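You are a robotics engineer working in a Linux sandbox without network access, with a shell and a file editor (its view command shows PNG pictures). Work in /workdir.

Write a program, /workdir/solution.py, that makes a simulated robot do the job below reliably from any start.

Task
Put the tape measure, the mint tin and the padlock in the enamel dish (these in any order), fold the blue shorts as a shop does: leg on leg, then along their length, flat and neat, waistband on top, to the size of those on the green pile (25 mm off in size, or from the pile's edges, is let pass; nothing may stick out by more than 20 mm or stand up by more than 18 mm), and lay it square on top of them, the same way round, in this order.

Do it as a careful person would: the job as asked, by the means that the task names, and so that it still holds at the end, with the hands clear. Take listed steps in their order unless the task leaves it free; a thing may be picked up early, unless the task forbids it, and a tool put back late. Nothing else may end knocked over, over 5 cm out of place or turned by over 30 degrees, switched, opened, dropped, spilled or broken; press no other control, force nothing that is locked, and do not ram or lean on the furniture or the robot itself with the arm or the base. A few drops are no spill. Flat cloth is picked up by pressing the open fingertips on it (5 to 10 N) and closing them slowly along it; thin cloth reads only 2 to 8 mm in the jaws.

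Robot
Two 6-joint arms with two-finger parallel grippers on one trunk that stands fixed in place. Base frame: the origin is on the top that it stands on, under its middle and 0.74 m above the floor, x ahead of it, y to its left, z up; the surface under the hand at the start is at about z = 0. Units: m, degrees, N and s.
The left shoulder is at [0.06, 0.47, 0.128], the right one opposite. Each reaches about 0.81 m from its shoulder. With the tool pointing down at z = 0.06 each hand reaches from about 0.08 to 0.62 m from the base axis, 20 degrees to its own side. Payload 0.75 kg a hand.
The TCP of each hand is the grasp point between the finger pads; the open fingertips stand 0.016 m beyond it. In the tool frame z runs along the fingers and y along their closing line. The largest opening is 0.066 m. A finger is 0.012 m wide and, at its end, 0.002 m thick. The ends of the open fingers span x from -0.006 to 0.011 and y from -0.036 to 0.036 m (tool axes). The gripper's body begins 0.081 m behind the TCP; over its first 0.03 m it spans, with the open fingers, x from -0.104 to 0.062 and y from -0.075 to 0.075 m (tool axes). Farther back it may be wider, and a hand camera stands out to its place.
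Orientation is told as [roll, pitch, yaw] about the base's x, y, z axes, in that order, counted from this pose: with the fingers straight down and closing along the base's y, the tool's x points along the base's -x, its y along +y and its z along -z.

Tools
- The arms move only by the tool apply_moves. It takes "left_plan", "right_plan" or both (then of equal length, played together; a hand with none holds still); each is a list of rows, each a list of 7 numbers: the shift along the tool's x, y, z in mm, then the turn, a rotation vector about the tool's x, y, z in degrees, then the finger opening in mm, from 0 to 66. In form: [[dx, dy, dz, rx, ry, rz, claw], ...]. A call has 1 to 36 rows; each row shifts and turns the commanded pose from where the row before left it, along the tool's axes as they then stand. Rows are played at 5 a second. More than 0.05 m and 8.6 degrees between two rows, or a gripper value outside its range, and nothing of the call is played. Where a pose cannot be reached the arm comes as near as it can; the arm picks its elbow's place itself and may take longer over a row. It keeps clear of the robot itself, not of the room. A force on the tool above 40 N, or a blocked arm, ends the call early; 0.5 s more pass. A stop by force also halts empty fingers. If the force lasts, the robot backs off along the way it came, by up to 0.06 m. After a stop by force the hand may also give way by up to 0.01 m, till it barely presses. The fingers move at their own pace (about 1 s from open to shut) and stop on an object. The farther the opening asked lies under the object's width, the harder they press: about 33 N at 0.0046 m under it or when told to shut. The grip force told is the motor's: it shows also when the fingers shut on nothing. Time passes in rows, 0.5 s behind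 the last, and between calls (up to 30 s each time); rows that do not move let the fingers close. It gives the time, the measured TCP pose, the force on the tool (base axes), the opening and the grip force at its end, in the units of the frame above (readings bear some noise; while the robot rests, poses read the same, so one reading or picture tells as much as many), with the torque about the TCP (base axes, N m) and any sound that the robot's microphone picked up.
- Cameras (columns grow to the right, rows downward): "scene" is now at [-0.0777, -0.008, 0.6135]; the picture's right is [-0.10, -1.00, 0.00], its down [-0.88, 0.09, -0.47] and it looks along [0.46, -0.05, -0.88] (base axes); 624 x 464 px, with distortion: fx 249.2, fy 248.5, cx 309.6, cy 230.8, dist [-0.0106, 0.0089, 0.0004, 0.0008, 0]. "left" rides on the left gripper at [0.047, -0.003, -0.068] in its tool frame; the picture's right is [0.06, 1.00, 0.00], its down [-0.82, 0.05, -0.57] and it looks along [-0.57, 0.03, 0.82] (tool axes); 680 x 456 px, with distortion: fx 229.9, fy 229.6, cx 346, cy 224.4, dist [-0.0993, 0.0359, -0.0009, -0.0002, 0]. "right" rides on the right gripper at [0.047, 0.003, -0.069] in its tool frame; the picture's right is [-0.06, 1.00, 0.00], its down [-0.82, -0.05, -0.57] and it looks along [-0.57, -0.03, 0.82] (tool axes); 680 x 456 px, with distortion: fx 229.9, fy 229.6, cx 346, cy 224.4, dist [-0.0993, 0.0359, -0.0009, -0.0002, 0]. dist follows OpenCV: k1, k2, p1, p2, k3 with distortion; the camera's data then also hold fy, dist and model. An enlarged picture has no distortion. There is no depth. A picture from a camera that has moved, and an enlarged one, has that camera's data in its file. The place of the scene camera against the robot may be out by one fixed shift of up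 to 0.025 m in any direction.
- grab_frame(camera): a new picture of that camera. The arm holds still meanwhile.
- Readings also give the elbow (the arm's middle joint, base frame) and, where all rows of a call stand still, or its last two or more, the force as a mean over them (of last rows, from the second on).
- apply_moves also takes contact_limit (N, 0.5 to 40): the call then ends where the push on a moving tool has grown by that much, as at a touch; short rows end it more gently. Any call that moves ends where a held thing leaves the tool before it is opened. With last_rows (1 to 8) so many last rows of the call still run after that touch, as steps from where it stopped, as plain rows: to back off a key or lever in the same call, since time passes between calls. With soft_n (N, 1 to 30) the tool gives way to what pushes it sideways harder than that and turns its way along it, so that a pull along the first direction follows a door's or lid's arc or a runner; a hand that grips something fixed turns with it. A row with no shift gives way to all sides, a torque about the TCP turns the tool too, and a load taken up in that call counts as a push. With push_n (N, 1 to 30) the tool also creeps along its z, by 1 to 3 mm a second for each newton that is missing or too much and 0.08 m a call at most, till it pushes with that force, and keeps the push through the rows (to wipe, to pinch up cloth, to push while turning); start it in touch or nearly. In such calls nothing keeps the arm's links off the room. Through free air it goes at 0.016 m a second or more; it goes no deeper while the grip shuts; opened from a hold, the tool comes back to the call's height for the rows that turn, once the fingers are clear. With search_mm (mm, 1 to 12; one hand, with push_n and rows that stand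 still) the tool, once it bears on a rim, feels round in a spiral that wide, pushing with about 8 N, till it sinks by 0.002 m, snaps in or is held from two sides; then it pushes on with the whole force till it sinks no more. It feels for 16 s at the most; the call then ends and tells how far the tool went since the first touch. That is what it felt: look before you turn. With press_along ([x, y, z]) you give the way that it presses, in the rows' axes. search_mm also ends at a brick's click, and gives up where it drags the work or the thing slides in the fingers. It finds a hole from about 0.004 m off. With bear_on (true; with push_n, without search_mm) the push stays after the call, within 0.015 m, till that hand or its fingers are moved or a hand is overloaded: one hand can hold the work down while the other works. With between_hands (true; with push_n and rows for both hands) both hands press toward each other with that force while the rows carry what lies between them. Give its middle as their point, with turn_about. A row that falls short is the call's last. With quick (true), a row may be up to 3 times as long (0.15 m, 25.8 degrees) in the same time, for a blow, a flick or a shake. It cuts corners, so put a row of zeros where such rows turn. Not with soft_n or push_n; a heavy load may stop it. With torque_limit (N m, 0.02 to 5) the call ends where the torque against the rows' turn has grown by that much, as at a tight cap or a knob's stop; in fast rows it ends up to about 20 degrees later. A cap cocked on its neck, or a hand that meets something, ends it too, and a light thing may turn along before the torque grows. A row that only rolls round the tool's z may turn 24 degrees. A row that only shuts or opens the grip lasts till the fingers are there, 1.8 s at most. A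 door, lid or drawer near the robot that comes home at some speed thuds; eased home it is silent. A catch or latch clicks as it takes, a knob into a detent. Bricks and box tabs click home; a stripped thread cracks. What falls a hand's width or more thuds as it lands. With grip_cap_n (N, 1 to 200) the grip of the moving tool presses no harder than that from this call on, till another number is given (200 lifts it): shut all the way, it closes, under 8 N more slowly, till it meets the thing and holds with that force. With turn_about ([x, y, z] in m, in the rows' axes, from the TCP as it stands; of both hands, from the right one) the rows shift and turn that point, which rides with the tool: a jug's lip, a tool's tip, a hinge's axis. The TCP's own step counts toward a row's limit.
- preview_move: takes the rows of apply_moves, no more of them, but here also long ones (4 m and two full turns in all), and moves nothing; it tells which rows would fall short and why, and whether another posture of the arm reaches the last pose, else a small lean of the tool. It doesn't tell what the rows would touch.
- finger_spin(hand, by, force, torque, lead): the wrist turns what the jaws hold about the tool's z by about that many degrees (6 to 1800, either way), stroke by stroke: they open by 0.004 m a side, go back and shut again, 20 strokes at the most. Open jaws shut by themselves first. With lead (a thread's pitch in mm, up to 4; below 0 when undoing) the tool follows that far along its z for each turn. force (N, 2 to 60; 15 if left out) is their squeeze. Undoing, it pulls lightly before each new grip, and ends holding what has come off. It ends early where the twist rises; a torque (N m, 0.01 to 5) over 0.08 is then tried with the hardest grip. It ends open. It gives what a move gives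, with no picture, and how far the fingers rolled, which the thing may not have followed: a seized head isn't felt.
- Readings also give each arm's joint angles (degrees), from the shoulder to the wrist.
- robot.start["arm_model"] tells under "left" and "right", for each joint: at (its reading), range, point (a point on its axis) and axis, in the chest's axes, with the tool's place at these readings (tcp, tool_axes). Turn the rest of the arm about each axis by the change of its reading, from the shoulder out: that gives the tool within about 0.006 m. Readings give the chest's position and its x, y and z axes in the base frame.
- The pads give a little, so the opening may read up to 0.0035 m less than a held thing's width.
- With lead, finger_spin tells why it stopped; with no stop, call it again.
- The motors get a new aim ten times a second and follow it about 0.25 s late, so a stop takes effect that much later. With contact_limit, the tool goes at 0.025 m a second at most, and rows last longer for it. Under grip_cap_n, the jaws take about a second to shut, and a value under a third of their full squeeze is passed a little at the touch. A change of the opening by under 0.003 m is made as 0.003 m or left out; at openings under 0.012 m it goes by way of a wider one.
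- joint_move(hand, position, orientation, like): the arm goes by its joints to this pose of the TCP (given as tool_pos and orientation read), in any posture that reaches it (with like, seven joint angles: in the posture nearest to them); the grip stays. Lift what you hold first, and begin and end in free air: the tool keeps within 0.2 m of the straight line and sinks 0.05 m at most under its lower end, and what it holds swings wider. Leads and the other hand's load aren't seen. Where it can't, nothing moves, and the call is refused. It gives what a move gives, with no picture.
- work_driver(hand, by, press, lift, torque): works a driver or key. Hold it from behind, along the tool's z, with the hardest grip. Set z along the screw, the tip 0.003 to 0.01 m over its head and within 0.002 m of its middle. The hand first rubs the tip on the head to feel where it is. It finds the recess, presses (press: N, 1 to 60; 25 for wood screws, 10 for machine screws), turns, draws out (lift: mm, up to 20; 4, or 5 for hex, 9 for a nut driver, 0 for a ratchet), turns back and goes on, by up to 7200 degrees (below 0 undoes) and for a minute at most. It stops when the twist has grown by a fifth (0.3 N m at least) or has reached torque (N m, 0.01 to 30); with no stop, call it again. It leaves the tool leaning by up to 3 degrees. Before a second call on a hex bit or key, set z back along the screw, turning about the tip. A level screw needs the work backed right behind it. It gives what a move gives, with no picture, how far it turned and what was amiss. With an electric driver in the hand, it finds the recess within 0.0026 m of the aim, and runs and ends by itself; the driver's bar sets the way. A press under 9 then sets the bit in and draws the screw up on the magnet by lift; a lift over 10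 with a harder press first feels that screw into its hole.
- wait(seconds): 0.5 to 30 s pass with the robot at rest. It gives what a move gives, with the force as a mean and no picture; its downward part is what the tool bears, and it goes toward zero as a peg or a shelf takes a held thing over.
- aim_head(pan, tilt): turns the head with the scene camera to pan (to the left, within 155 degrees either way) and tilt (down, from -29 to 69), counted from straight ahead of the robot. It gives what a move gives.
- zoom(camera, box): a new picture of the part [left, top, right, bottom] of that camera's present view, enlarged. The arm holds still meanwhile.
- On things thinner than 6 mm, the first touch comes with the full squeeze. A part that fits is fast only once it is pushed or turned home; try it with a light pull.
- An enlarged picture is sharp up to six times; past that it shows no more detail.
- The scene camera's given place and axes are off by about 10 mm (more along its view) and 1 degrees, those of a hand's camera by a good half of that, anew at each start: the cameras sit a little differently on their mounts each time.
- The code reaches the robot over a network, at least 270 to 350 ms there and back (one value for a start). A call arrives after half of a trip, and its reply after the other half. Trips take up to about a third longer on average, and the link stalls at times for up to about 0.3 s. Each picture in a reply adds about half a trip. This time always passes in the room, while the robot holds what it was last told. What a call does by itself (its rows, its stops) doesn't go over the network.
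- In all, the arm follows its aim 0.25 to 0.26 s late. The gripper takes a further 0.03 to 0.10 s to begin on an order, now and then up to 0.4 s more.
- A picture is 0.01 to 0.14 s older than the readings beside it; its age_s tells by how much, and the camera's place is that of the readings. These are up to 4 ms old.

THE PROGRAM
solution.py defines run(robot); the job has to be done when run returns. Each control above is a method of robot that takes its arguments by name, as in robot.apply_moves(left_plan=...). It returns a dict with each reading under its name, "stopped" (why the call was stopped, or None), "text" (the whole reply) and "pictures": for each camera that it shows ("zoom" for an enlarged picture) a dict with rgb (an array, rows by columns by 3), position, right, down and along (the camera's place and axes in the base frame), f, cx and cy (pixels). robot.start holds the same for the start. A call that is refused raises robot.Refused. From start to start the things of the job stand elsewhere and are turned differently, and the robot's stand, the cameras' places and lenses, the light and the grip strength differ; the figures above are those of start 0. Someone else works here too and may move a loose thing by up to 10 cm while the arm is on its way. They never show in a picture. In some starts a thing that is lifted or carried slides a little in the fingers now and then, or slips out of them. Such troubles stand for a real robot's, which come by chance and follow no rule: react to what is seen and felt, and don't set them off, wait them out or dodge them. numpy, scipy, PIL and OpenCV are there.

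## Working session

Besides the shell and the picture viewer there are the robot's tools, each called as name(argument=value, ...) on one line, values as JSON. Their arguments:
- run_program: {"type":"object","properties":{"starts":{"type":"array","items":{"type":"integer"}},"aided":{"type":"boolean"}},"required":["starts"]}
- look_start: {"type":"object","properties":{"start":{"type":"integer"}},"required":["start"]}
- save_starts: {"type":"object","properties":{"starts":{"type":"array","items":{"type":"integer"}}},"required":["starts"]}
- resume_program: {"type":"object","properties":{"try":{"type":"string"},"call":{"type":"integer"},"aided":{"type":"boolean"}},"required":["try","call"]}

Start 0 reads:
time: 0.0
left_tool_pos: [0.3943, 0.4695, 0.2027]
left_orientation: [0.2, 1.0, -0.1]
left_contact_force: [0.5, -0.3, 0.4]
left_torque: [0.02, -0.01, -0.02]
left_grip_width: 0.066
left_grasp_force: 0.1
left_joint angles: [0.2, -3.8, 0.0, 99.4, -0.2, 85.5, 0.0]
left_elbow: [0.0998, 0.47, 0.4312]
right_tool_pos: [0.3328, -0.4094, 0.3266]
right_orientation: [-0.3, 0.9, 0.0]
right_contact_force: [0.3, 0.3, 0.6]
right_torque: [-0.02, 0.0, 0.03]
right_grip_width: 0.066
right_grasp_force: 0.0
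right_joint angles: [12.6, -11.6, 0.0, 83.7, -0.1, 109.0, 12.5]
right_elbow: [0.0581, -0.4699, 0.4339]
chest position: [0.0, 0.0001, 0.1278]
chest axes: [[1.0, -0.0004, 0.0], [0.0004, 1.0, 0.0], [0.0, 0.0, 1.0]]
head pan, tilt: [-5.6, 62.2]
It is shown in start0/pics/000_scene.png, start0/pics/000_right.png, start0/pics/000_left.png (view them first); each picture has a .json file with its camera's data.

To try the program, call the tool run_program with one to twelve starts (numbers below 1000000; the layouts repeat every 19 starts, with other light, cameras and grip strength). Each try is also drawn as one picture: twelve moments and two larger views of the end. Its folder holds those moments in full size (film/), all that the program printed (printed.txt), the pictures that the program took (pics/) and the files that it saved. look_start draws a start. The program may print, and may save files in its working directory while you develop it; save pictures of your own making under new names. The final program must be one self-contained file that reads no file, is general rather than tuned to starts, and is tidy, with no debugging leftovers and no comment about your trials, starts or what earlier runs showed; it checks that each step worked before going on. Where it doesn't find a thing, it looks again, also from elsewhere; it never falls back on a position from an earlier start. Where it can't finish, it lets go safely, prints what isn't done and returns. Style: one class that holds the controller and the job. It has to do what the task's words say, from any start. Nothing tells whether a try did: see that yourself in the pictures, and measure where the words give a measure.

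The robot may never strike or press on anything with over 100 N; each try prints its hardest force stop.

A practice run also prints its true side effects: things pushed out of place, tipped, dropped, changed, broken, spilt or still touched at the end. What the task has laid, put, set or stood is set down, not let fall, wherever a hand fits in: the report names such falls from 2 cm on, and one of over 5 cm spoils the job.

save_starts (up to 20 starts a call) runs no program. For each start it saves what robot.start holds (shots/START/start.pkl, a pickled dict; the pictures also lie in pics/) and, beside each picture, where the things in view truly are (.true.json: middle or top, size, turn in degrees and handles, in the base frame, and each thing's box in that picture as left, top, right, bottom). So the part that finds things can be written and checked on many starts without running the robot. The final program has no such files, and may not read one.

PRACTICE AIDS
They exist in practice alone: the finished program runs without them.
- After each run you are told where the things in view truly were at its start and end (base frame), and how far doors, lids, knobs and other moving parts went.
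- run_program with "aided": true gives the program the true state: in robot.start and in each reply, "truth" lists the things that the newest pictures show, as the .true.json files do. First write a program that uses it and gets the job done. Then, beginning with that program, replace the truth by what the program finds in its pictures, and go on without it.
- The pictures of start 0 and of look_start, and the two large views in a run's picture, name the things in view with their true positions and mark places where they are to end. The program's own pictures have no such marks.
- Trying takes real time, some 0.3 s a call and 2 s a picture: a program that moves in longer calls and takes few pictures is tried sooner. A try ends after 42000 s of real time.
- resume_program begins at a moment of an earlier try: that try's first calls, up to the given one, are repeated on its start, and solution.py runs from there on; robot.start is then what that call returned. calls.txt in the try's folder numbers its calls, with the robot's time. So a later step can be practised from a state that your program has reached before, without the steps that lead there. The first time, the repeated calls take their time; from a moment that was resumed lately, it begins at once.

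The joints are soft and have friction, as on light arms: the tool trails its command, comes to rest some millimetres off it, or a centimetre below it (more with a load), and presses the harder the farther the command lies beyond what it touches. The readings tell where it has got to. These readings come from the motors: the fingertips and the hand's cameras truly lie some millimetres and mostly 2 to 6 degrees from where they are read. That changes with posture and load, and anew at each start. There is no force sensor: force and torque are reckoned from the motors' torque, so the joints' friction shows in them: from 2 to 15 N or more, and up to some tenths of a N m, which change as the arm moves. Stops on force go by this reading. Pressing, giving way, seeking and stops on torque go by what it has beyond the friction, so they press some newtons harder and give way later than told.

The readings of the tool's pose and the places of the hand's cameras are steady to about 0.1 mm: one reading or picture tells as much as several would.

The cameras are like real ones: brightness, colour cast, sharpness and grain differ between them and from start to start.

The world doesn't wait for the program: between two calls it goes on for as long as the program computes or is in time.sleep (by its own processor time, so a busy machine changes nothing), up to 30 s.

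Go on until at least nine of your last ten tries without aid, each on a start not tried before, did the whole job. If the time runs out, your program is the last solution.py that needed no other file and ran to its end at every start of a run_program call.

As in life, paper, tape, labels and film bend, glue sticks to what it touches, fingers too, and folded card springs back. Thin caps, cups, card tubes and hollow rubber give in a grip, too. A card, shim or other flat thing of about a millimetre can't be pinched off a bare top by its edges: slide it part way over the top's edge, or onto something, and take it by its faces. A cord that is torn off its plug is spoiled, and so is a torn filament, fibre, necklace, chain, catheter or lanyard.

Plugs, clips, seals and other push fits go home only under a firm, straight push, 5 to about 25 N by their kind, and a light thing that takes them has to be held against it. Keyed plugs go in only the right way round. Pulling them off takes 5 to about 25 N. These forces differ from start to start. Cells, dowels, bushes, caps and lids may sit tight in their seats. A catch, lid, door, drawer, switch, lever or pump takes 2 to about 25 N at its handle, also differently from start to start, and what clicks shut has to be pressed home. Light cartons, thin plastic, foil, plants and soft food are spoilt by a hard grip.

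```bash
cd /workdir; ls -laR . | head -50; cat start0/pics/*.json; nproc; free -g; python3 -c "import cv2, numpy, scipy; print(cv2.__version__, numpy.__version__, scipy.__version__)"; python3 --version
```

```text
.:
total 16
drwxr-xr-x  4 agent agent 4096 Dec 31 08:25 .
drwxr-xr-x 22 root  root  4096 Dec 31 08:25 ..
drwxr-xr-x  2 agent agent 4096 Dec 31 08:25 pics
drwxr-xr-x  3 agent agent 4096 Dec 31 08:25 start0

./pics:
total 8
drwxr-xr-x 2 agent agent 4096 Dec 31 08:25 .
drwxr-xr-x 4 agent agent 4096 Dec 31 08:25 ..

./start0:
total 12
drwxr-xr-x 3 agent agent 4096 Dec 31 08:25 .
drwxr-xr-x 4 agent agent 4096 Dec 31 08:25 ..
drwxr-xr-x 2 agent agent 4096 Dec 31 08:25 pics

./start0/pics:
total 1096
drwxr-xr-x 2 agent agent   4096 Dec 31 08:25 .
drwxr-xr-x 3 agent agent   4096 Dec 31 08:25 ..
-rw-r--r-- 1 agent agent    277 Jan  1  1970 000_left.json
-rw-r--r-- 1 agent agent 378559 Jan  1  1970 000_left.png
-rw-r--r-- 1 agent agent    280 Jan  1  1970 000_right.json
-rw-r--r-- 1 agent agent 349282 Jan  1  1970 000_right.png
-rw-r--r-- 1 agent agent    278 Jan  1  1970 000_scene.json
-rw-r--r-- 1 agent agent 367144 Jan  1  1970 000_scene.png
{"position": [0.3488, 0.4679, 0.2717], "right": [-0.058, 0.9983, 0.0058], "down": [0.8277, 0.0449, 0.5594], "along": [0.5582, 0.0372, -0.8288], "f": 229.9, "cx": 346.0, "cy": 224.4, "fy": 229.6, "dist": [-0.0993, 0.0359, -0.0009, -0.0002, 0], "model": "radial", "age_s": 0.039}{"position": [0.2865, -0.4066, 0.3957], "right": [0.0587, 0.9982, -0.0051], "down": [0.8271, -0.0459, 0.5602], "along": [0.5589, -0.037, -0.8283], "f": 229.9, "cx": 346.0, "cy": 224.4, "fy": 229.6, "dist": [-0.0993, 0.0359, -0.0009, -0.0002, 0], "model": "radial", "age_s": 0.031}{"position": [-0.0777, -0.008, 0.6135], "right": [-0.0977, -0.9952, 0.0], "down":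 [-0.8806, 0.0864, -0.4659], "along": [0.4637, -0.0455, -0.8848], "f": 249.2, "cx": 309.6, "cy": 230.8, "fy": 248.5, "dist": [-0.0106, 0.0089, 0.0004, 0.0008, 0], "model": "radial", "age_s": 0.029}2
               total        used        free      shared  buff/cache   available
Mem:               3           0           3           0           0           3
Swap:              0           0           0
4.12.0 2.3.5 1.16.1
Python 3.13.15
```

View /workdir/start0/pics/000_scene.png

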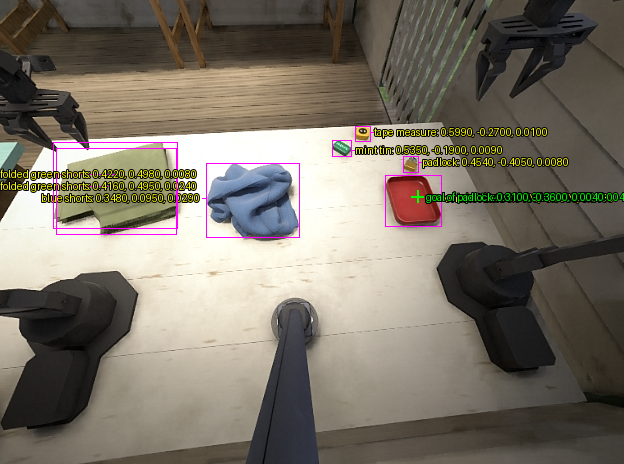

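View /workdir/start0/pics/000_right.png

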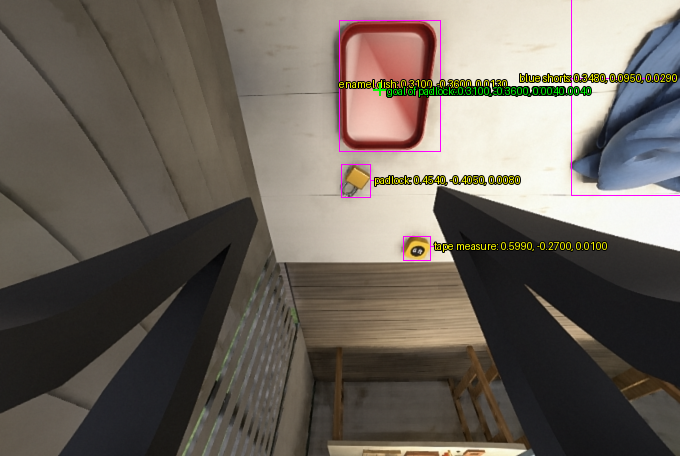

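View /workdir/start0/pics/000_left.png

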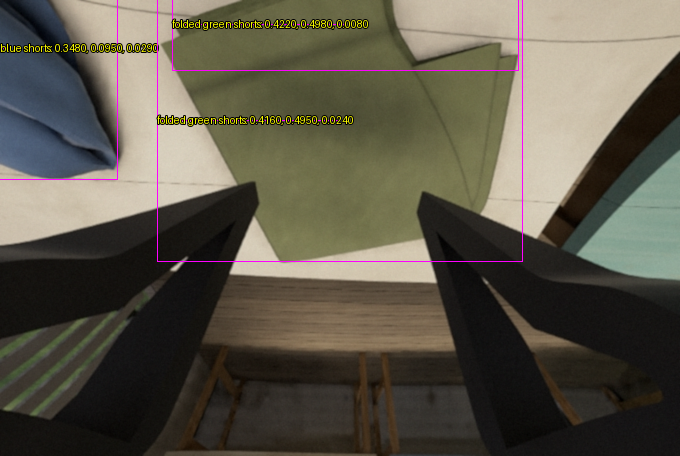

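save_starts(starts=[0,1,2,3,4,5,6,7,8,9,10,11,12,13,14,15,16,17,18,19])

```text
shots/0: start.pkl, pics/000_scene.true.json, pics/000_right.true.json, pics/000_left.true.json
shots/1: start.pkl, pics/000_scene.true.json, pics/000_right.true.json, pics/000_left.true.json
shots/2: start.pkl, pics/000_scene.true.json, pics/000_right.true.json, pics/000_left.true.json
shots/3: start.pkl, pics/000_scene.true.json, pics/000_right.true.json, pics/000_left.true.json
shots/4: start.pkl, pics/000_scene.true.json, pics/000_right.true.json, pics/000_left.true.json
shots/5: start.pkl, pics/000_scene.true.json, pics/000_right.true.json, pics/000_left.true.json
shots/6: start.pkl, pics/000_scene.true.json, pics/000_right.true.json, pics/000_left.true.json
shots/7: start.pkl, pics/000_scene.true.json, pics/000_right.true.json, pics/000_left.true.json
shots/8: start.pkl, pics/000_scene.true.json, pics/000_right.true.json, pics/000_left.true.json
shots/9: start.pkl, pics/000_scene.true.json, pics/000_right.true.json, pics/000_left.true.json
shots/10: start.pkl, pics/000_scene.true.json, pics/000_right.true.json, pics/000_left.true.json
shots/11: start.pkl, pics/000_scene.true.json, pics/000_right.true.json, pics/000_left.true.json
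shots/12: start.pkl, pics/000_scene.true.json, pics/000_right.true.json, pics/000_left.true.json
shots/13: start.pkl, pics/000_scene.true.json, pics/000_right.true.json, pics/000_left.true.json
shots/14: start.pkl, pics/000_scene.true.json, pics/000_right.true.json, pics/000_left.true.json
shots/15: start.pkl, pics/000_scene.true.json, pics/000_right.true.json, pics/000_left.true.json
shots/16: start.pkl, pics/000_scene.true.json, pics/000_right.true.json, pics/000_left.true.json
shots/17: start.pkl, pics/000_scene.true.json, pics/000_right.true.json, pics/000_left.true.json
shots/18: start.pkl, pics/000_scene.true.json, pics/000_right.true.json, pics/000_left.true.json
shots/19: start.pkl, pics/000_scene.true.json, pics/000_right.true.json, pics/000_left.true.json
```

```bash
cd /workdir; ls shots/0 shots/0/pics; cat shots/0/pics/000_scene.true.json; echo; cat shots/1/pics/000_scene.true.json; python3 -c "
import pickle
d=pickle.load(open('shots/0/start.pkl','rb'))
for k,v in d.items():
    if k=='pictures':
        for c,p in v.items():
            print(c,{a:(b if a!='rgb' else b.shape) for a,b in p.items()})
    else: print(k,':',v)
"
```

```text
shots/0:
pics
start.pkl

shots/0/pics:
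000_left.json
000_left.png
000_left.true.json
000_right.json
000_right.png
000_right.true.json
000_scene.json
000_scene.png
000_scene.true.json
{"time_s": 0.0, "things": [{"name": "tape measure", "centre": [0.599, -0.27, 0.01], "size": [0.049, 0.046, 0.02], "yaw": 73.0, "tilt": 0, "foot_top_z": [0.0, 0.02], "box": [355, 126, 370, 141]}, {"name": "pocket dish", "top": [0.31, -0.36, 0.004], "size": [0.119, 0.154], "yaw": 90.0}, {"name": "mint tin", "centre": [0.535, -0.19, 0.009], "size": [0.058, 0.036, 0.018], "yaw": -136.0, "tilt": 0, "foot_top_z": [0.0, 0.018], "box": [332, 140, 351, 156]}, {"name": "padlock", "centre": [0.454, -0.405, 0.008], "size": [0.036, 0.06, 0.016], "yaw": -123.0, "tilt": 0, "foot_top_z": [0.0, 0.016], "box": [403, 156, 418, 172]}, {"name": "blue shorts", "centre": [0.348, 0.095, 0.029], "corners": [[0.424, -0.017, 0.001], [0.463, 0.175, 0.001], [0.296, 0.211, 0.012], [0.236, -0.01, 0.01]], "top_z": 0.089, "own_corners": [[0.425, 0.04, 0.008], [0.425, 0.157, 0.001], [0.272, 0.11, 0.002], [0.384, 0.003, 0.005]], "lies_open": 0.2, "neck": [0.278, 0.004, 0.002], "box": [206, 163, 299, 237]}, {"name": "folded green shorts", "centre": [0.416, 0.495, 0.024], "size": [0.317, 0.278, 0.016], "yaw": 107.0, "tilt": 0, "foot_top_z": [0.016, 0.032], "box": [53, 142, 177, 228]}, {"name": "folded green shorts", "centre": [0.422, 0.498, 0.008], "size": [0.317, 0.278, 0.016], "yaw": 105.0, "tilt": 0, "foot_top_z": [-0.003, 0.018], "box": [56, 148, 176, 234]}, {"name": "enamel dish", "centre": [0.31, -0.36, 0.013], "size": [0.125, 0.16, 0.025], "yaw": 90.0, "tilt": 0, "foot_top_z": [0.0, 0.025], "box": [385, 175, 441, 226]}]}
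{"time_s": 0.0, "things": [{"name": "tape measure", "centre": [0.492, -0.327, 0.01], "size": [0.049, 0.046, 0.02], "yaw": -167.0, "tilt": 0, "foot_top_z": [0.0, 0.02], "box": [333, 153, 351, 169]}, {"name": "pocket dish", "top": [0.327, -0.295, 0.004], "size": [0.119, 0.154], "yaw": -171.0}, {"name": "mint tin", "centre": [0.533, -0.205, 0.009], "size": [0.058, 0.036, 0.018], "yaw": 61.0, "tilt": 0, "foot_top_z": [0.0, 0.018], "box": [292, 156, 311, 168]}, {"name": "padlock", "centre": [0.35, -0.138, 0.008], "size": [0.036, 0.06, 0.016], "yaw": -84.0, "tilt": 0, "foot_top_z": [0.0, 0.016], "box": [292, 203, 310, 222]}, {"name": "blue shorts", "centre": [0.358, 0.049, 0.029], "corners": [[0.427, -0.068, 0.001], [0.478, 0.122, 0.001], [0.312, 0.168, 0.012], [0.241, -0.05, 0.01]], "top_z": 0.089, "own_corners": [[0.432, -0.01, 0.008], [0.439, 0.107, 0.001], [0.283, 0.068, 0.002], [0.389, -0.045, 0.005]], "lies_open": 0.2, "neck": [0.283, -0.038, 0.002], "box": [182, 185, 285, 268]}, {"name": "enamel dish", "centre": [0.327, -0.295, 0.013], "size": [0.125, 0.16, 0.025], "yaw": -171.0, "tilt": 0, "foot_top_z": [0.0, 0.025], "box": [322, 178, 387, 228]}, {"name": "folded green shorts", "centre": [0.35, 0.453, 0.024], "size": [0.317, 0.278, 0.016], "yaw": 108.0, "tilt": 0, "foot_top_z": [0.016, 0.032], "box": [-11, 205, 149, 331]}]}stopped : None
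text : time: 0.0
left_tool_pos: [0.3943, 0.4695, 0.2027]
left_orientation: [0.2, 1.0, -0.1]
left_contact_force: [0.5, -0.3, 0.4]
left_torque: [0.02, -0.01, -0.02]
left_grip_width: 0.066
left_grasp_force: 0.1
left_joint angles: [0.2, -3.8, 0.0, 99.4, -0.2, 85.5, 0.0]
left_elbow: [0.0998, 0.47, 0.4312]
right_tool_pos: [0.3328, -0.4094, 0.3266]
right_orientation: [-0.3, 0.9, 0.0]
right_contact_force: [0.3, 0.3, 0.6]
right_torque: [-0.02, 0.0, 0.03]
right_grip_width: 0.066
right_grasp_force: 0.0
right_joint angles: [12.6, -11.6, 0.0, 83.7, -0.1, 109.0, 12.5]
right_elbow: [0.0581, -0.4699, 0.4339]
chest position: [0.0, 0.0001, 0.1278]
chest axes: [[1.0, -0.0004, 0.0], [0.0004, 1.0, 0.0], [0.0, 0.0, 1.0]]
head pan, tilt: [-5.6, 62.2]
time : 0.0
left_tool_pos : [0.3943, 0.4695, 0.2027]
left_orientation : [0.2, 1.0, -0.1]
left_contact_force : [0.5, -0.3, 0.4]
left_torque : [0.02, -0.01, -0.02]
left_grip_width : 0.066
left_grasp_force : 0.1
left_joint angles : [0.2, -3.8, 0.0, 99.4, -0.2, 85.5, 0.0]
left_elbow : [0.0998, 0.47, 0.4312]
right_tool_pos : [0.3328, -0.4094, 0.3266]
right_orientation : [-0.3, 0.9, 0.0]
right_contact_force : [0.3, 0.3, 0.6]
right_torque : [-0.02, 0.0, 0.03]
right_grip_width : 0.066
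right_grasp_force : 0.0
right_joint angles : [12.6, -11.6, 0.0, 83.7, -0.1, 109.0, 12.5]
right_elbow : [0.0581, -0.4699, 0.4339]
chest position : [0.0, 0.0001, 0.1278]
chest axes : [[1.0, -0.0004, 0.0], [0.0004, 1.0, 0.0], [0.0, 0.0, 1.0]]
head pan, tilt : [-5.6, 62.2]
scene {'position': array([-0.0777, -0.008 ,  0.6135]), 'right': array([-0.0977, -0.9952,  0.    ]), 'down': array([-0.8806,  0.0864, -0.4659]), 'along': array([ 0.4637, -0.0455, -0.8848]), 'f': 249.2, 'cx': 309.6, 'cy': 230.8, 'fy': 248.5, 'dist': array([-0.0106,  0.0089,  0.0004,  0.0008,  0.    ]), 'model': 'radial', 'age_s': 0.029, 'rgb': (464, 624, 3)}
right {'position': array([ 0.2865, -0.4066,  0.3957]), 'right': array([ 0.0587,  0.9982, -0.0051]), 'down': array([ 0.8271, -0.0459,  0.5602]), 'along': array([ 0.5589, -0.037 , -0.8283]), 'f': 229.9, 'cx': 346.0, 'cy': 224.4, 'fy': 229.6, 'dist': array([-0.0993,  0.0359, -0.0009, -0.0002,  0.    ]), 'model': 'radial', 'age_s': 0.031, 'rgb': (456, 680, 3)}
left {'position': array([0.3488, 0.4679, 0.2717]), 'right': array([-0.058 ,  0.9983,  0.0058]), 'down': array([0.8277, 0.0449, 0.5594]), 'along': array([ 0.5582,  0.0372, -0.8288]), 'f': 229.9, 'cx': 346.0, 'cy': 224.4, 'fy': 229.6, 'dist': array([-0.0993,  0.0359, -0.0009, -0.0002,  0.    ]), 'model': 'radial', 'age_s': 0.039, 'rgb': (456, 680, 3)}
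arm_model : {'left': {'at': [0.16, -3.83, 0.0, 99.39, -0.2, 85.48, 0.03], 'range': [[-175.0, 175.0], [-104.0, 70.0], [0.0, 0.0], [2.0, 178.0], [-175.0, 175.0], [-105.0, 126.0], [-175.0, 175.0]], 'point': [[0.06, 0.47, -0.048], [0.06, 0.47, 0.0], [0.06, 0.47, 0.0], [0.0994, 0.4699, 0.3033], [0.2984, 0.4693, 0.284], [0.398, 0.4691, 0.2743], [0.3961, 0.4694, 0.1695]], 'axis': [[0.0, 0.0, -1.0], [0.0028, 1.0, 0.0], [0.0, 0.0, 0.0], [0.0028, 1.0, 0.0], [-0.9953, 0.0028, 0.0969], [0.0031, 1.0, 0.0035], [0.0182, -0.0036, 0.9998]], 'slides': [False, False, False, False, False, False, False], 'tcp': [0.3944, 0.4698, 0.0746], 'tool_axes': [[-0.9998, 0.0017, 0.0174], [0.0017, 1.0, 0.0035], [-0.0174, 0.0036, -0.9998]]}, 'right': {'at': [12.58, -11.62, 0.0, 83.65, -0.06, 109.0, 12.46], 'range': [[-175.0, 175.0], [-104.0, 70.0], [0.0, 0.0], [2.0, 178.0], [-175.0, 175.0], [-105.0, 126.0], [-175.0, 175.0]], 'point': [[0.06, -0.47, -0.048], [0.06, -0.47, 0.0], [0.06, -0.47, 0.0], [0.0579, -0.4705, 0.3059], [0.2436, -0.429, 0.3676], [0.3364, -0.4083, 0.3984], [0.3346, -0.4088, 0.2937]], 'axis': [[0.0, 0.0, 1.0], [-0.2179, 0.976, 0.0], [0.0, 0.0, 0.0], [-0.2179, 0.976, 0.0], [0.9284, 0.2072, 0.3085], [-0.2176, 0.976, -0.0009], [-0.0173, -0.0048, -0.9998]], 'slides': [False, False, False, False, False, False, False], 'tcp': [0.3331, -0.4092, 0.1987], 'tool_axes': [[-0.9999, -0.001, 0.0165], [-0.0011, 1.0, -0.0048], [-0.0165, -0.0048, -0.9999]]}}
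```

```bash
cd /workdir; mkdir -p v; python3 -c "
import pickle,cv2,numpy as np
ims=[]
for s in range(20):
    d=pickle.load(open(f'shots/{s}/start.pkl','rb'))
    im=d['pictures']['scene']['rgb'][...,::-1].copy()
    print(s,im.shape,d['head pan, tilt'] if 'head pan, tilt' in d else '', d['pictures']['scene']['position'],d['pictures']['scene']['f'])
    im=cv2.resize(im,(624,464))
    cv2.putText(im,str(s),(10,30),0,1,(0,255,255),2)
    ims.append(im)
for k in range(0,20,6):
    x=ims[k:k+6]
    while len(x)<6:x.append(x[0]*0)
    cv2.imwrite(f'v/m{k}.png',np.vstack([np.hstack(x[i:i+3]) for i in (0,3)]))
"
```

```text
0 (464, 624, 3) [-5.6, 62.2] [-0.0777 -0.008   0.6135] 249.2
1 (464, 624, 3) [-18.3, 57.6] [-0.0738 -0.0285  0.6206] 258.4
2 (464, 624, 3) [-8.6, 61.7] [-0.0773 -0.0124  0.6143] 330.2
3 (464, 624, 3) [-16.3, 64.7] [-0.085 -0.022  0.61 ] 244.3
4 (464, 624, 3) [-18.3, 50.6] [-0.0632 -0.032   0.6324] 254.8
5 (464, 624, 3) [-13.8, 62.3] [-0.0797 -0.0197  0.6135] 298.7
6 (464, 624, 3) [-12.5, 53.5] [-0.0648 -0.021   0.6273] 287.5
7 (464, 624, 3) [-11.8, 53.1] [-0.0639 -0.0201  0.6281] 328.0
8 (464, 624, 3) [-0.4, 54.2] [-0.0637 -0.0007  0.626 ] 309.5
9 (464, 624, 3) [-19.4, 52.0] [-0.066  -0.0332  0.6298] 259.4
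10 (464, 624, 3) [-13.2, 51.4] [-0.0619 -0.0229  0.631 ] 332.8
11 (464, 624, 3) [-22.7, 54.8] [-0.0721 -0.0369  0.625 ] 244.1
12 (464, 624, 3) [-14.0, 59.4] [-0.075  -0.0213  0.6177] 303.3
13 (464, 624, 3) [-9.1, 62.6] [-0.079 -0.013  0.613] 330.5
14 (464, 624, 3) [-23.0, 54.8] [-0.0721 -0.0373  0.6252] 262.7
15 (464, 624, 3) [-6.6, 45.5] [-0.0517 -0.0126  0.6417] 274.1
16 (464, 624, 3) [-5.1, 48.1] [-0.0549 -0.0093  0.6369] 259.9
17 (464, 624, 3) [-8.8, 44.6] [-0.0511 -0.0168  0.6433] 290.7
18 (464, 624, 3) [-6.0, 49.5] [-0.0571 -0.0107  0.6343] 267.9
19 (464, 624, 3) [-10.1, 48.7] [-0.057  -0.0184  0.6357] 328.1
```

View /workdir/v/m0.png

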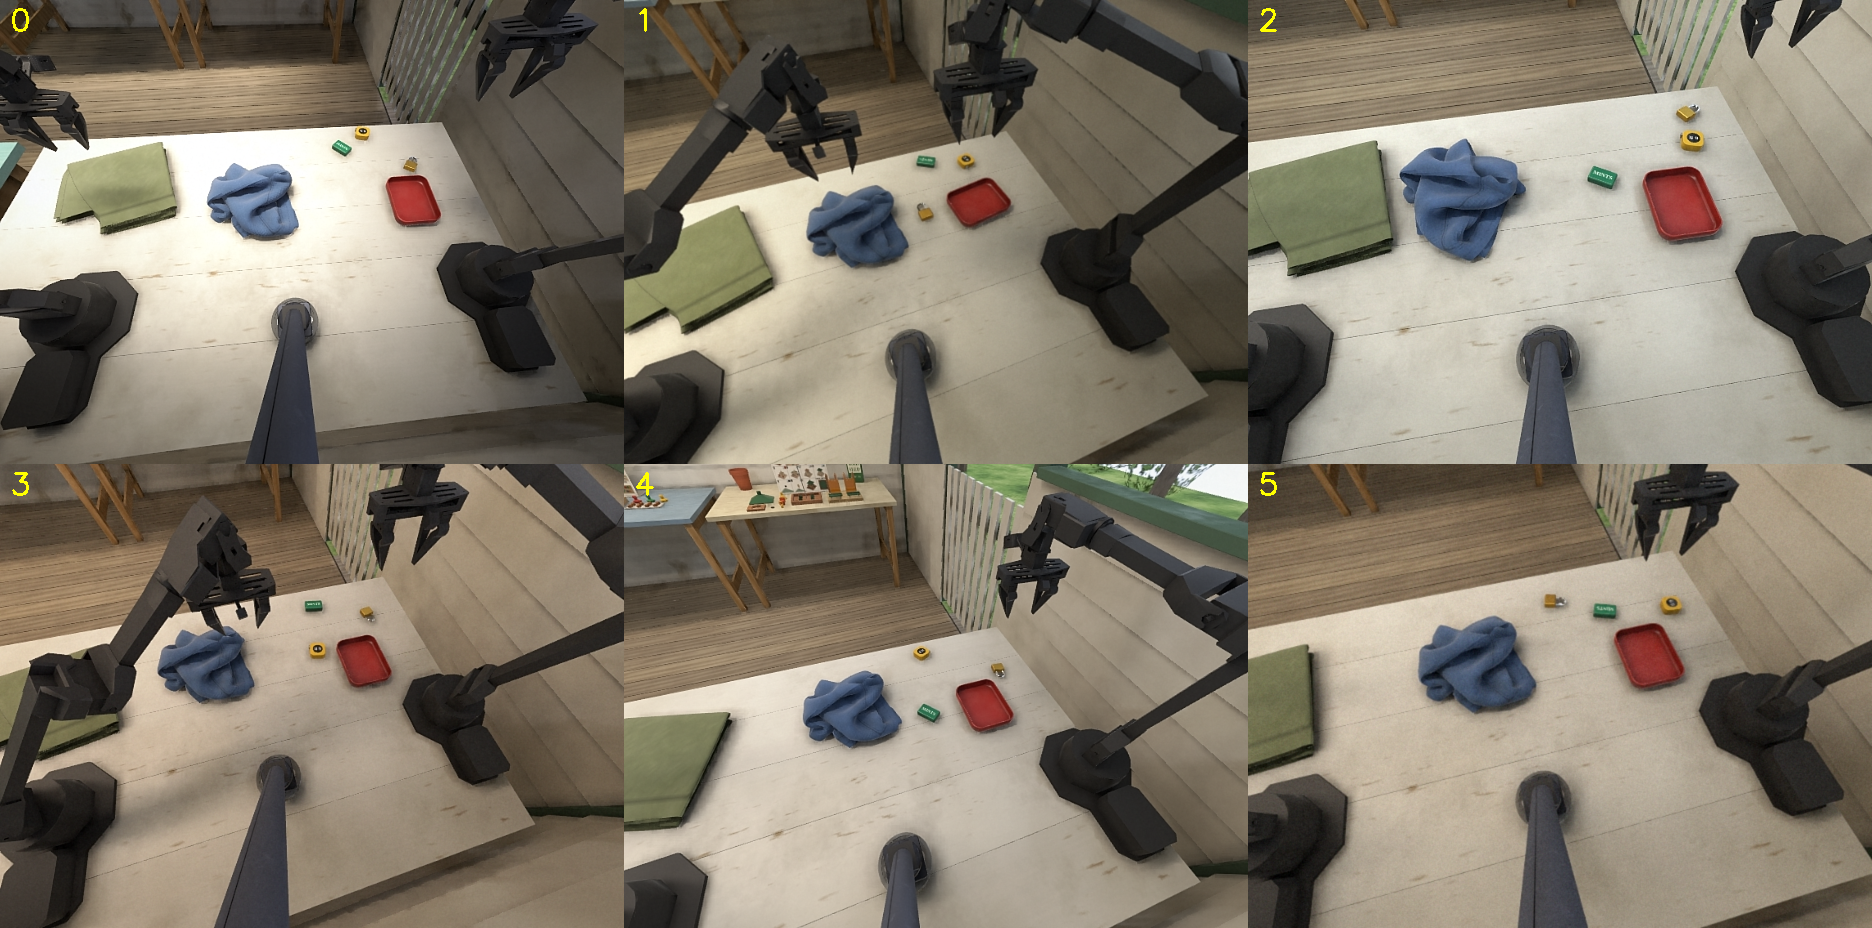

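View /workdir/v/m6.png

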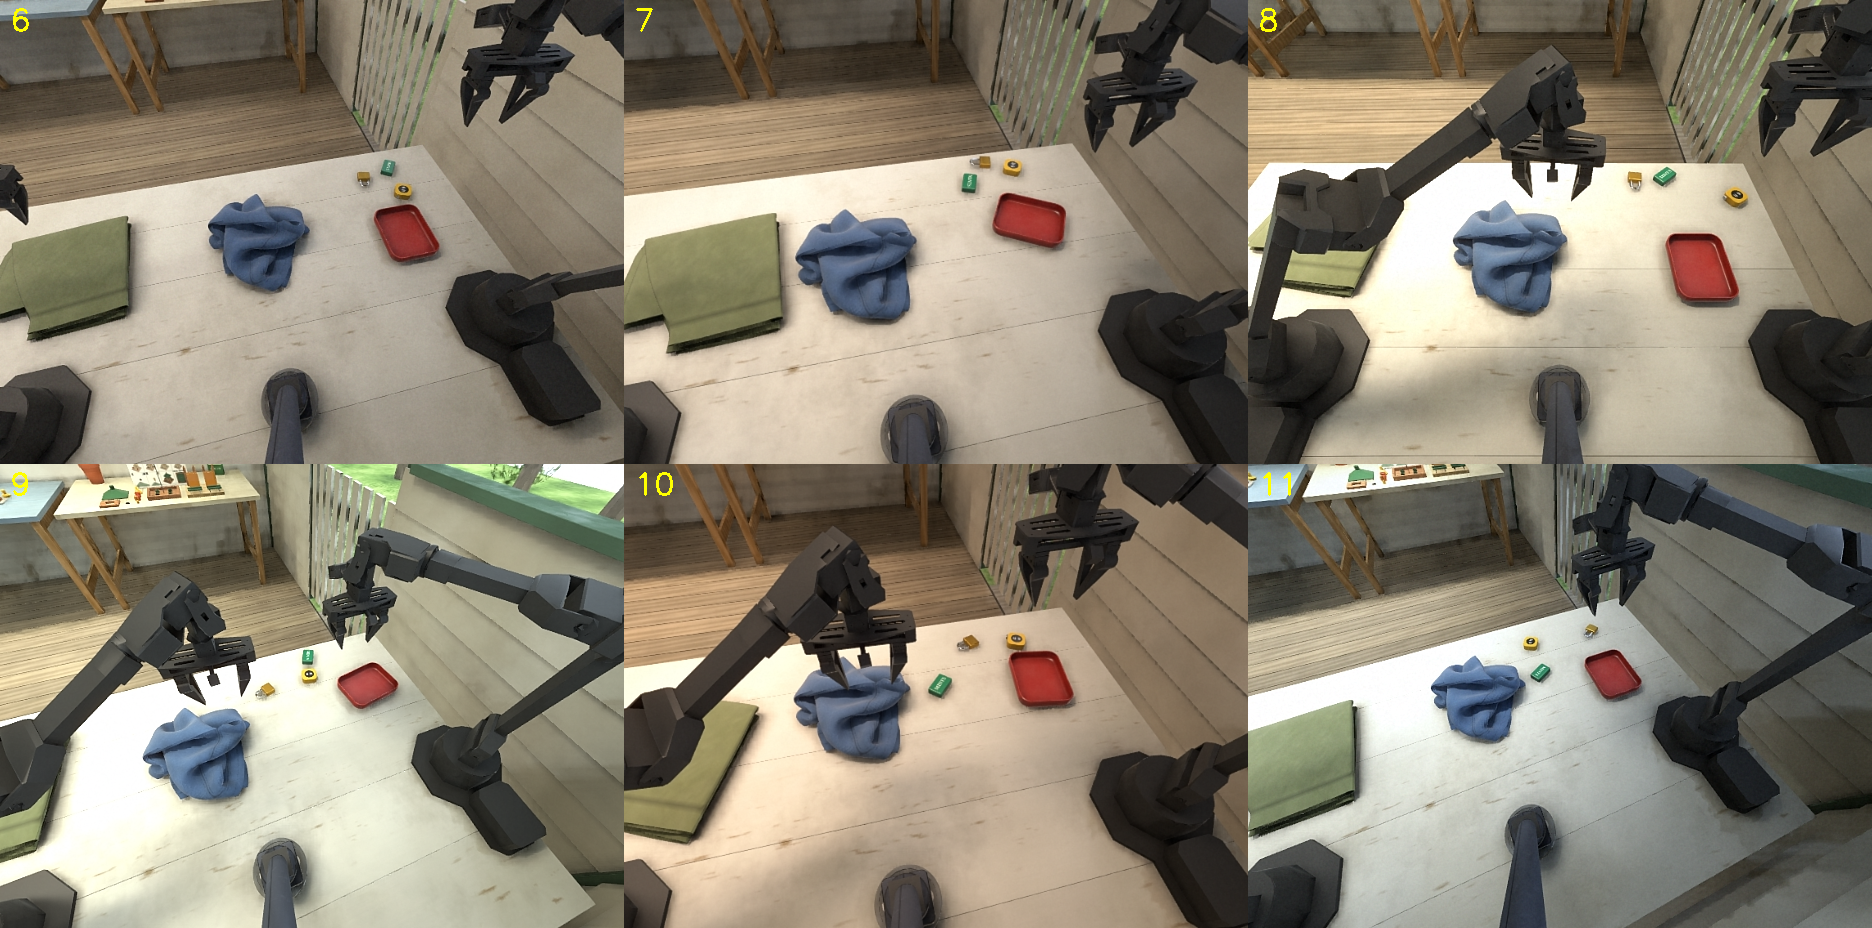

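View /workdir/v/m12.png

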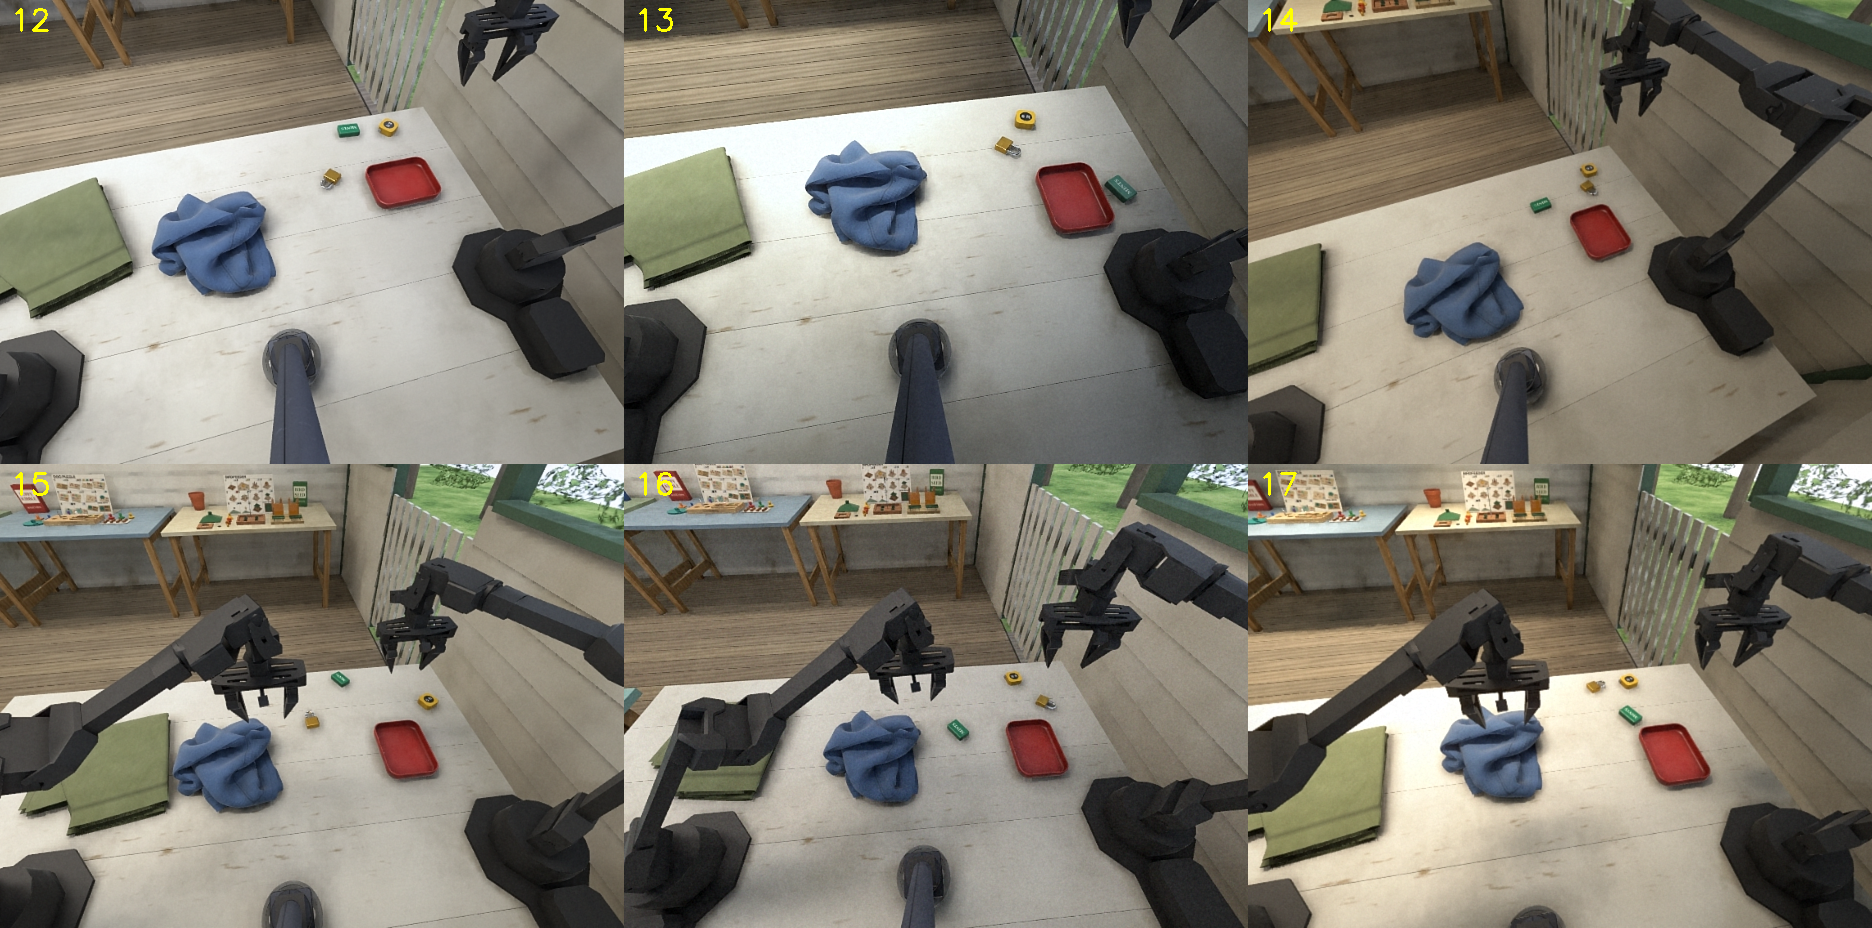

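```bash
cd /workdir; python3 -c "
import json
for s in range(20):
    T={}
    for c in ('scene','left','right'):
        for t in json.load(open(f'shots/{s}/pics/000_{c}.true.json'))['things']:
            T[t['name']+str(t.get('centre',[0,0,0])[2])]=t
    print('---',s)
    for t in T.values():
        if t['name']=='pocket dish': continue
        if 'corners' in t: print('  ',t['name'],t['centre'],t['top_z'],t['lies_open'])
        else: print('  ',t['name'],t['centre'],t['size'],t['yaw'])
"
```

```text
--- 0
   tape measure [0.599, -0.27, 0.01] [0.049, 0.046, 0.02] 73.0
   mint tin [0.535, -0.19, 0.009] [0.058, 0.036, 0.018] -136.0
   padlock [0.454, -0.405, 0.008] [0.036, 0.06, 0.016] -123.0
   blue shorts [0.348, 0.095, 0.029] 0.089 0.2
   folded green shorts [0.416, 0.495, 0.024] [0.317, 0.278, 0.016] 107.0
   folded green shorts [0.422, 0.498, 0.008] [0.317, 0.278, 0.016] 105.0
   enamel dish [0.31, -0.36, 0.013] [0.125, 0.16, 0.025] 90.0
--- 1
   tape measure [0.492, -0.327, 0.01] [0.049, 0.046, 0.02] -167.0
   mint tin [0.533, -0.205, 0.009] [0.058, 0.036, 0.018] 61.0
   padlock [0.35, -0.138, 0.008] [0.036, 0.06, 0.016] -84.0
   blue shorts [0.358, 0.049, 0.029] 0.089 0.2
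   enamel dish [0.327, -0.295, 0.013] [0.125, 0.16, 0.025] -171.0
   folded green shorts [0.35, 0.453, 0.024] [0.317, 0.278, 0.016] 108.0
--- 2
   tape measure [0.42, -0.392, 0.01] [0.049, 0.046, 0.02] 71.0
   mint tin [0.351, -0.167, 0.009] [0.058, 0.036, 0.018] -123.0
   padlock [0.514, -0.423, 0.008] [0.036, 0.06, 0.016] -154.0
   blue shorts [0.354, 0.136, 0.029] 0.089 0.2
   folded green shorts [0.366, 0.449, 0.024] [0.317, 0.278, 0.016] 101.0
   folded green shorts [0.369, 0.456, 0.008] [0.317, 0.278, 0.016] 99.0
   enamel dish [0.26, -0.31, 0.013] [0.125, 0.16, 0.025] 90.0
--- 3
   tape measure [0.331, -0.19, 0.01] [0.049, 0.046, 0.02] 76.0
   mint tin [0.512, -0.233, 0.009] [0.058, 0.036, 0.018] -101.0
   padlock [0.427, -0.399, 0.008] [0.036, 0.06, 0.016] 100.0
   blue shorts [0.367, 0.13, 0.029] 0.089 0.2
   enamel dish [0.26, -0.31, 0.013] [0.125, 0.16, 0.025] 90.0
--- 4
   tape measure [0.58, -0.204, 0.01] [0.049, 0.046, 0.02] -61.0
   mint tin [0.331, -0.151, 0.009] [0.058, 0.036, 0.018] -139.0
   padlock [0.42, -0.421, 0.008] [0.036, 0.06, 0.016] 83.0
   blue shorts [0.412, 0.06, 0.029] 0.089 0.2
   folded green shorts [0.396, 0.553, 0.024] [0.317, 0.278, 0.016] 77.0
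   folded green shorts [0.399, 0.554, 0.008] [0.317, 0.278, 0.016] 75.0
   enamel dish [0.31, -0.31, 0.013] [0.125, 0.16, 0.025] 90.0
--- 5
   tape measure [0.393, -0.428, 0.01] [0.049, 0.046, 0.02] -7.0
   mint tin [0.418, -0.257, 0.009] [0.058, 0.036, 0.018] 69.0
   padlock [0.484, -0.143, 0.008] [0.036, 0.06, 0.016] 164.0
   blue shorts [0.337, 0.089, 0.029] 0.089 0.2
   enamel dish [0.26, -0.31, 0.013] [0.125, 0.16, 0.025] 90.0
   folded green shorts [0.335, 0.604, 0.024] [0.317, 0.278, 0.016] 98.0
   folded green shorts [0.34, 0.613, 0.008] [0.317, 0.278, 0.016] 95.0
--- 6
   tape measure [0.448, -0.416, 0.01] [0.049, 0.046, 0.02] 154.0
   mint tin [0.556, -0.415, 0.009] [0.058, 0.036, 0.018] 147.0
   padlock [0.522, -0.324, 0.008] [0.036, 0.06, 0.016] 76.0
   blue shorts [0.378, 0.015, 0.029] 0.089 0.2
   folded green shorts [0.372, 0.485, 0.024] [0.317, 0.278, 0.016] 97.0
   folded green shorts [0.377, 0.495, 0.008] [0.317, 0.278, 0.016] 94.0
   enamel dish [0.31, -0.36, 0.013] [0.125, 0.16, 0.025] 90.0
--- 7
   tape measure [0.567, -0.36, 0.01] [0.049, 0.046, 0.02] -29.0
   mint tin [0.529, -0.228, 0.009] [0.058, 0.036, 0.018] 160.0
   padlock [0.607, -0.278, 0.008] [0.036, 0.06, 0.016] -13.0
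   blue shorts [0.337, 0.067, 0.029] 0.089 0.2
   folded green shorts [0.347, 0.385, 0.024] [0.317, 0.278, 0.016] 97.0
   folded green shorts [0.352, 0.394, 0.008] [0.317, 0.278, 0.016] 94.0
   enamel dish [0.38, -0.334, 0.013] [0.125, 0.16, 0.025] -29.0
--- 8
   tape measure [0.462, -0.456, 0.01] [0.049, 0.046, 0.02] 122.0
   mint tin [0.538, -0.289, 0.009] [0.058, 0.036, 0.018] -50.0
   padlock [0.52, -0.205, 0.008] [0.036, 0.06, 0.016] 82.0
   blue shorts [0.299, 0.111, 0.029] 0.089 0.2
   enamel dish [0.26, -0.31, 0.013] [0.125, 0.16, 0.025] 90.0
--- 9
   tape measure [0.457, -0.23, 0.01] [0.049, 0.046, 0.02] -102.0
   mint tin [0.54, -0.255, 0.009] [0.058, 0.036, 0.018] 156.0
   padlock [0.446, -0.079, 0.008] [0.036, 0.06, 0.016] 19.0
   blue shorts [0.312, 0.116, 0.029] 0.089 0.2
   enamel dish [0.361, -0.381, 0.013] [0.125, 0.16, 0.025] 11.0
--- 10
   tape measure [0.528, -0.382, 0.01] [0.049, 0.046, 0.02] 67.0
   mint tin [0.421, -0.15, 0.009] [0.058, 0.036, 0.018] -42.0
   padlock [0.548, -0.252, 0.008] [0.036, 0.06, 0.016] 18.0
   blue shorts [0.404, 0.053, 0.029] 0.089 0.2
   enamel dish [0.392, -0.389, 0.013] [0.125, 0.16, 0.025] 81.0
--- 11
   tape measure [0.53, -0.176, 0.01] [0.049, 0.046, 0.02] -29.0
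   mint tin [0.398, -0.163, 0.009] [0.058, 0.036, 0.018] 122.0
   padlock [0.507, -0.384, 0.008] [0.036, 0.06, 0.016] 34.0
   blue shorts [0.385, 0.028, 0.029] 0.089 0.2
   folded green shorts [0.355, 0.506, 0.024] [0.317, 0.278, 0.016] 93.0
   folded green shorts [0.362, 0.518, 0.008] [0.317, 0.278, 0.016] 90.0
   enamel dish [0.31, -0.36, 0.013] [0.125, 0.16, 0.025] 90.0
--- 12
   tape measure [0.527, -0.387, 0.01] [0.049, 0.046, 0.02] 129.0
   mint tin [0.544, -0.277, 0.009] [0.058, 0.036, 0.018] 85.0
   padlock [0.386, -0.177, 0.008] [0.036, 0.06, 0.016] 41.0
   blue shorts [0.279, 0.11, 0.029] 0.089 0.2
   folded green shorts [0.34, 0.474, 0.024] [0.317, 0.278, 0.016] 110.0
   folded green shorts [0.348, 0.475, 0.008] [0.317, 0.278, 0.016] 107.0
   enamel dish [0.334, -0.347, 0.013] [0.125, 0.16, 0.025] -180.0
--- 13
   tape measure [0.498, -0.328, 0.01] [0.049, 0.046, 0.02] -109.0
   mint tin [0.267, -0.472, 0.009] [0.058, 0.036, 0.018] 22.0
   padlock [0.417, -0.266, 0.008] [0.036, 0.06, 0.016] 136.0
   blue shorts [0.337, 0.065, 0.029] 0.089 0.2
   folded green shorts [0.335, 0.487, 0.024] [0.317, 0.278, 0.016] 108.0
   folded green shorts [0.342, 0.489, 0.008] [0.317, 0.278, 0.016] 105.0
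   enamel dish [0.26, -0.36, 0.013] [0.125, 0.16, 0.025] 90.0
--- 14
   tape measure [0.496, -0.394, 0.01] [0.049, 0.046, 0.02] 89.0
   mint tin [0.413, -0.193, 0.009] [0.058, 0.036, 0.018] 94.0
   padlock [0.419, -0.362, 0.008] [0.036, 0.06, 0.016] 104.0
   blue shorts [0.225, 0.079, 0.029] 0.089 0.2
   folded green shorts [0.36, 0.544, 0.024] [0.317, 0.278, 0.016] 92.0
   folded green shorts [0.366, 0.557, 0.008] [0.317, 0.278, 0.016] 90.0
   enamel dish [0.26, -0.31, 0.013] [0.125, 0.16, 0.025] 90.0
--- 15
   tape measure [0.463, -0.444, 0.01] [0.049, 0.046, 0.02] -65.0
   mint tin [0.593, -0.2, 0.009] [0.058, 0.036, 0.018] 30.0
   padlock [0.44, -0.085, 0.008] [0.036, 0.06, 0.016] -83.0
   blue shorts [0.324, 0.136, 0.029] 0.089 0.2
   enamel dish [0.31, -0.31, 0.013] [0.125, 0.16, 0.025] 90.0
--- 16
   tape measure [0.518, -0.327, 0.01] [0.049, 0.046, 0.02] 97.0
   mint tin [0.334, -0.116, 0.009] [0.058, 0.036, 0.018] 34.0
   padlock [0.406, -0.401, 0.008] [0.036, 0.06, 0.016] 139.0
   blue shorts [0.282, 0.111, 0.029] 0.089 0.2
   enamel dish [0.26, -0.31, 0.013] [0.125, 0.16, 0.025] 90.0
--- 17
   tape measure [0.579, -0.341, 0.01] [0.049, 0.046, 0.02] 109.0
   mint tin [0.445, -0.302, 0.009] [0.058, 0.036, 0.018] 28.0
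   padlock [0.578, -0.243, 0.008] [0.036, 0.06, 0.016] -159.0
   blue shorts [0.386, 0.064, 0.029] 0.089 0.2
   enamel dish [0.31, -0.36, 0.013] [0.125, 0.16, 0.025] 90.0
--- 18
   tape measure [0.589, -0.346, 0.01] [0.049, 0.046, 0.02] 68.0
   mint tin [0.475, -0.236, 0.009] [0.058, 0.036, 0.018] 104.0
   padlock [0.589, -0.203, 0.008] [0.036, 0.06, 0.016] 75.0
   blue shorts [0.289, 0.009, 0.029] 0.089 0.2
   folded green shorts [0.328, 0.453, 0.024] [0.317, 0.278, 0.016] 103.0
   enamel dish [0.31, -0.36, 0.013] [0.125, 0.16, 0.025] 90.0
   folded green shorts [0.33, 0.459, 0.008] [0.317, 0.278, 0.016] 100.0
--- 19
   tape measure [0.599, -0.27, 0.01] [0.049, 0.046, 0.02] 73.0
   mint tin [0.535, -0.19, 0.009] [0.058, 0.036, 0.018] -136.0
   padlock [0.454, -0.405, 0.008] [0.036, 0.06, 0.016] -123.0
   blue shorts [0.348, 0.095, 0.029] 0.089 0.2
   enamel dish [0.31, -0.36, 0.013] [0.125, 0.16, 0.025] 90.0
```

```bash
cd /workdir; cat > solution.py <<'EOF'
import numpy as np, os, time
def run(robot):
    print(os.getcwd(), os.listdir('.'))
    print([a for a in dir(robot) if not a.startswith('_')])
    t=time.time()
    r=robot.zoom(camera='scene',box=[195,155,315,245]); print(r['text'], time.time()-t)
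    print({k:{a:(b if a!='rgb' else b.shape) for a,b in p.items()} for k,p in r['pictures'].items()})
    print(r.get('truth'))
    r=robot.zoom(camera='scene',box=[40,130,190,242])
    r=robot.zoom(camera='scene',box=[320,115,460,230])
    r=robot.aim_head(pan=30,tilt=55); print(r['text'], r['pictures'].keys())
    r=robot.grab_frame(camera='scene'); print(r['text'])
    r=robot.apply_moves(left_plan=[[0,-35,0,0,0,0,66]]*11); print(r['text'], r['pictures'].keys(), time.time()-t)
    print(r.get('truth'))
    r=robot.zoom(camera='left',box=[170,0,510,228])
EOF
```

```text
(no output)
```

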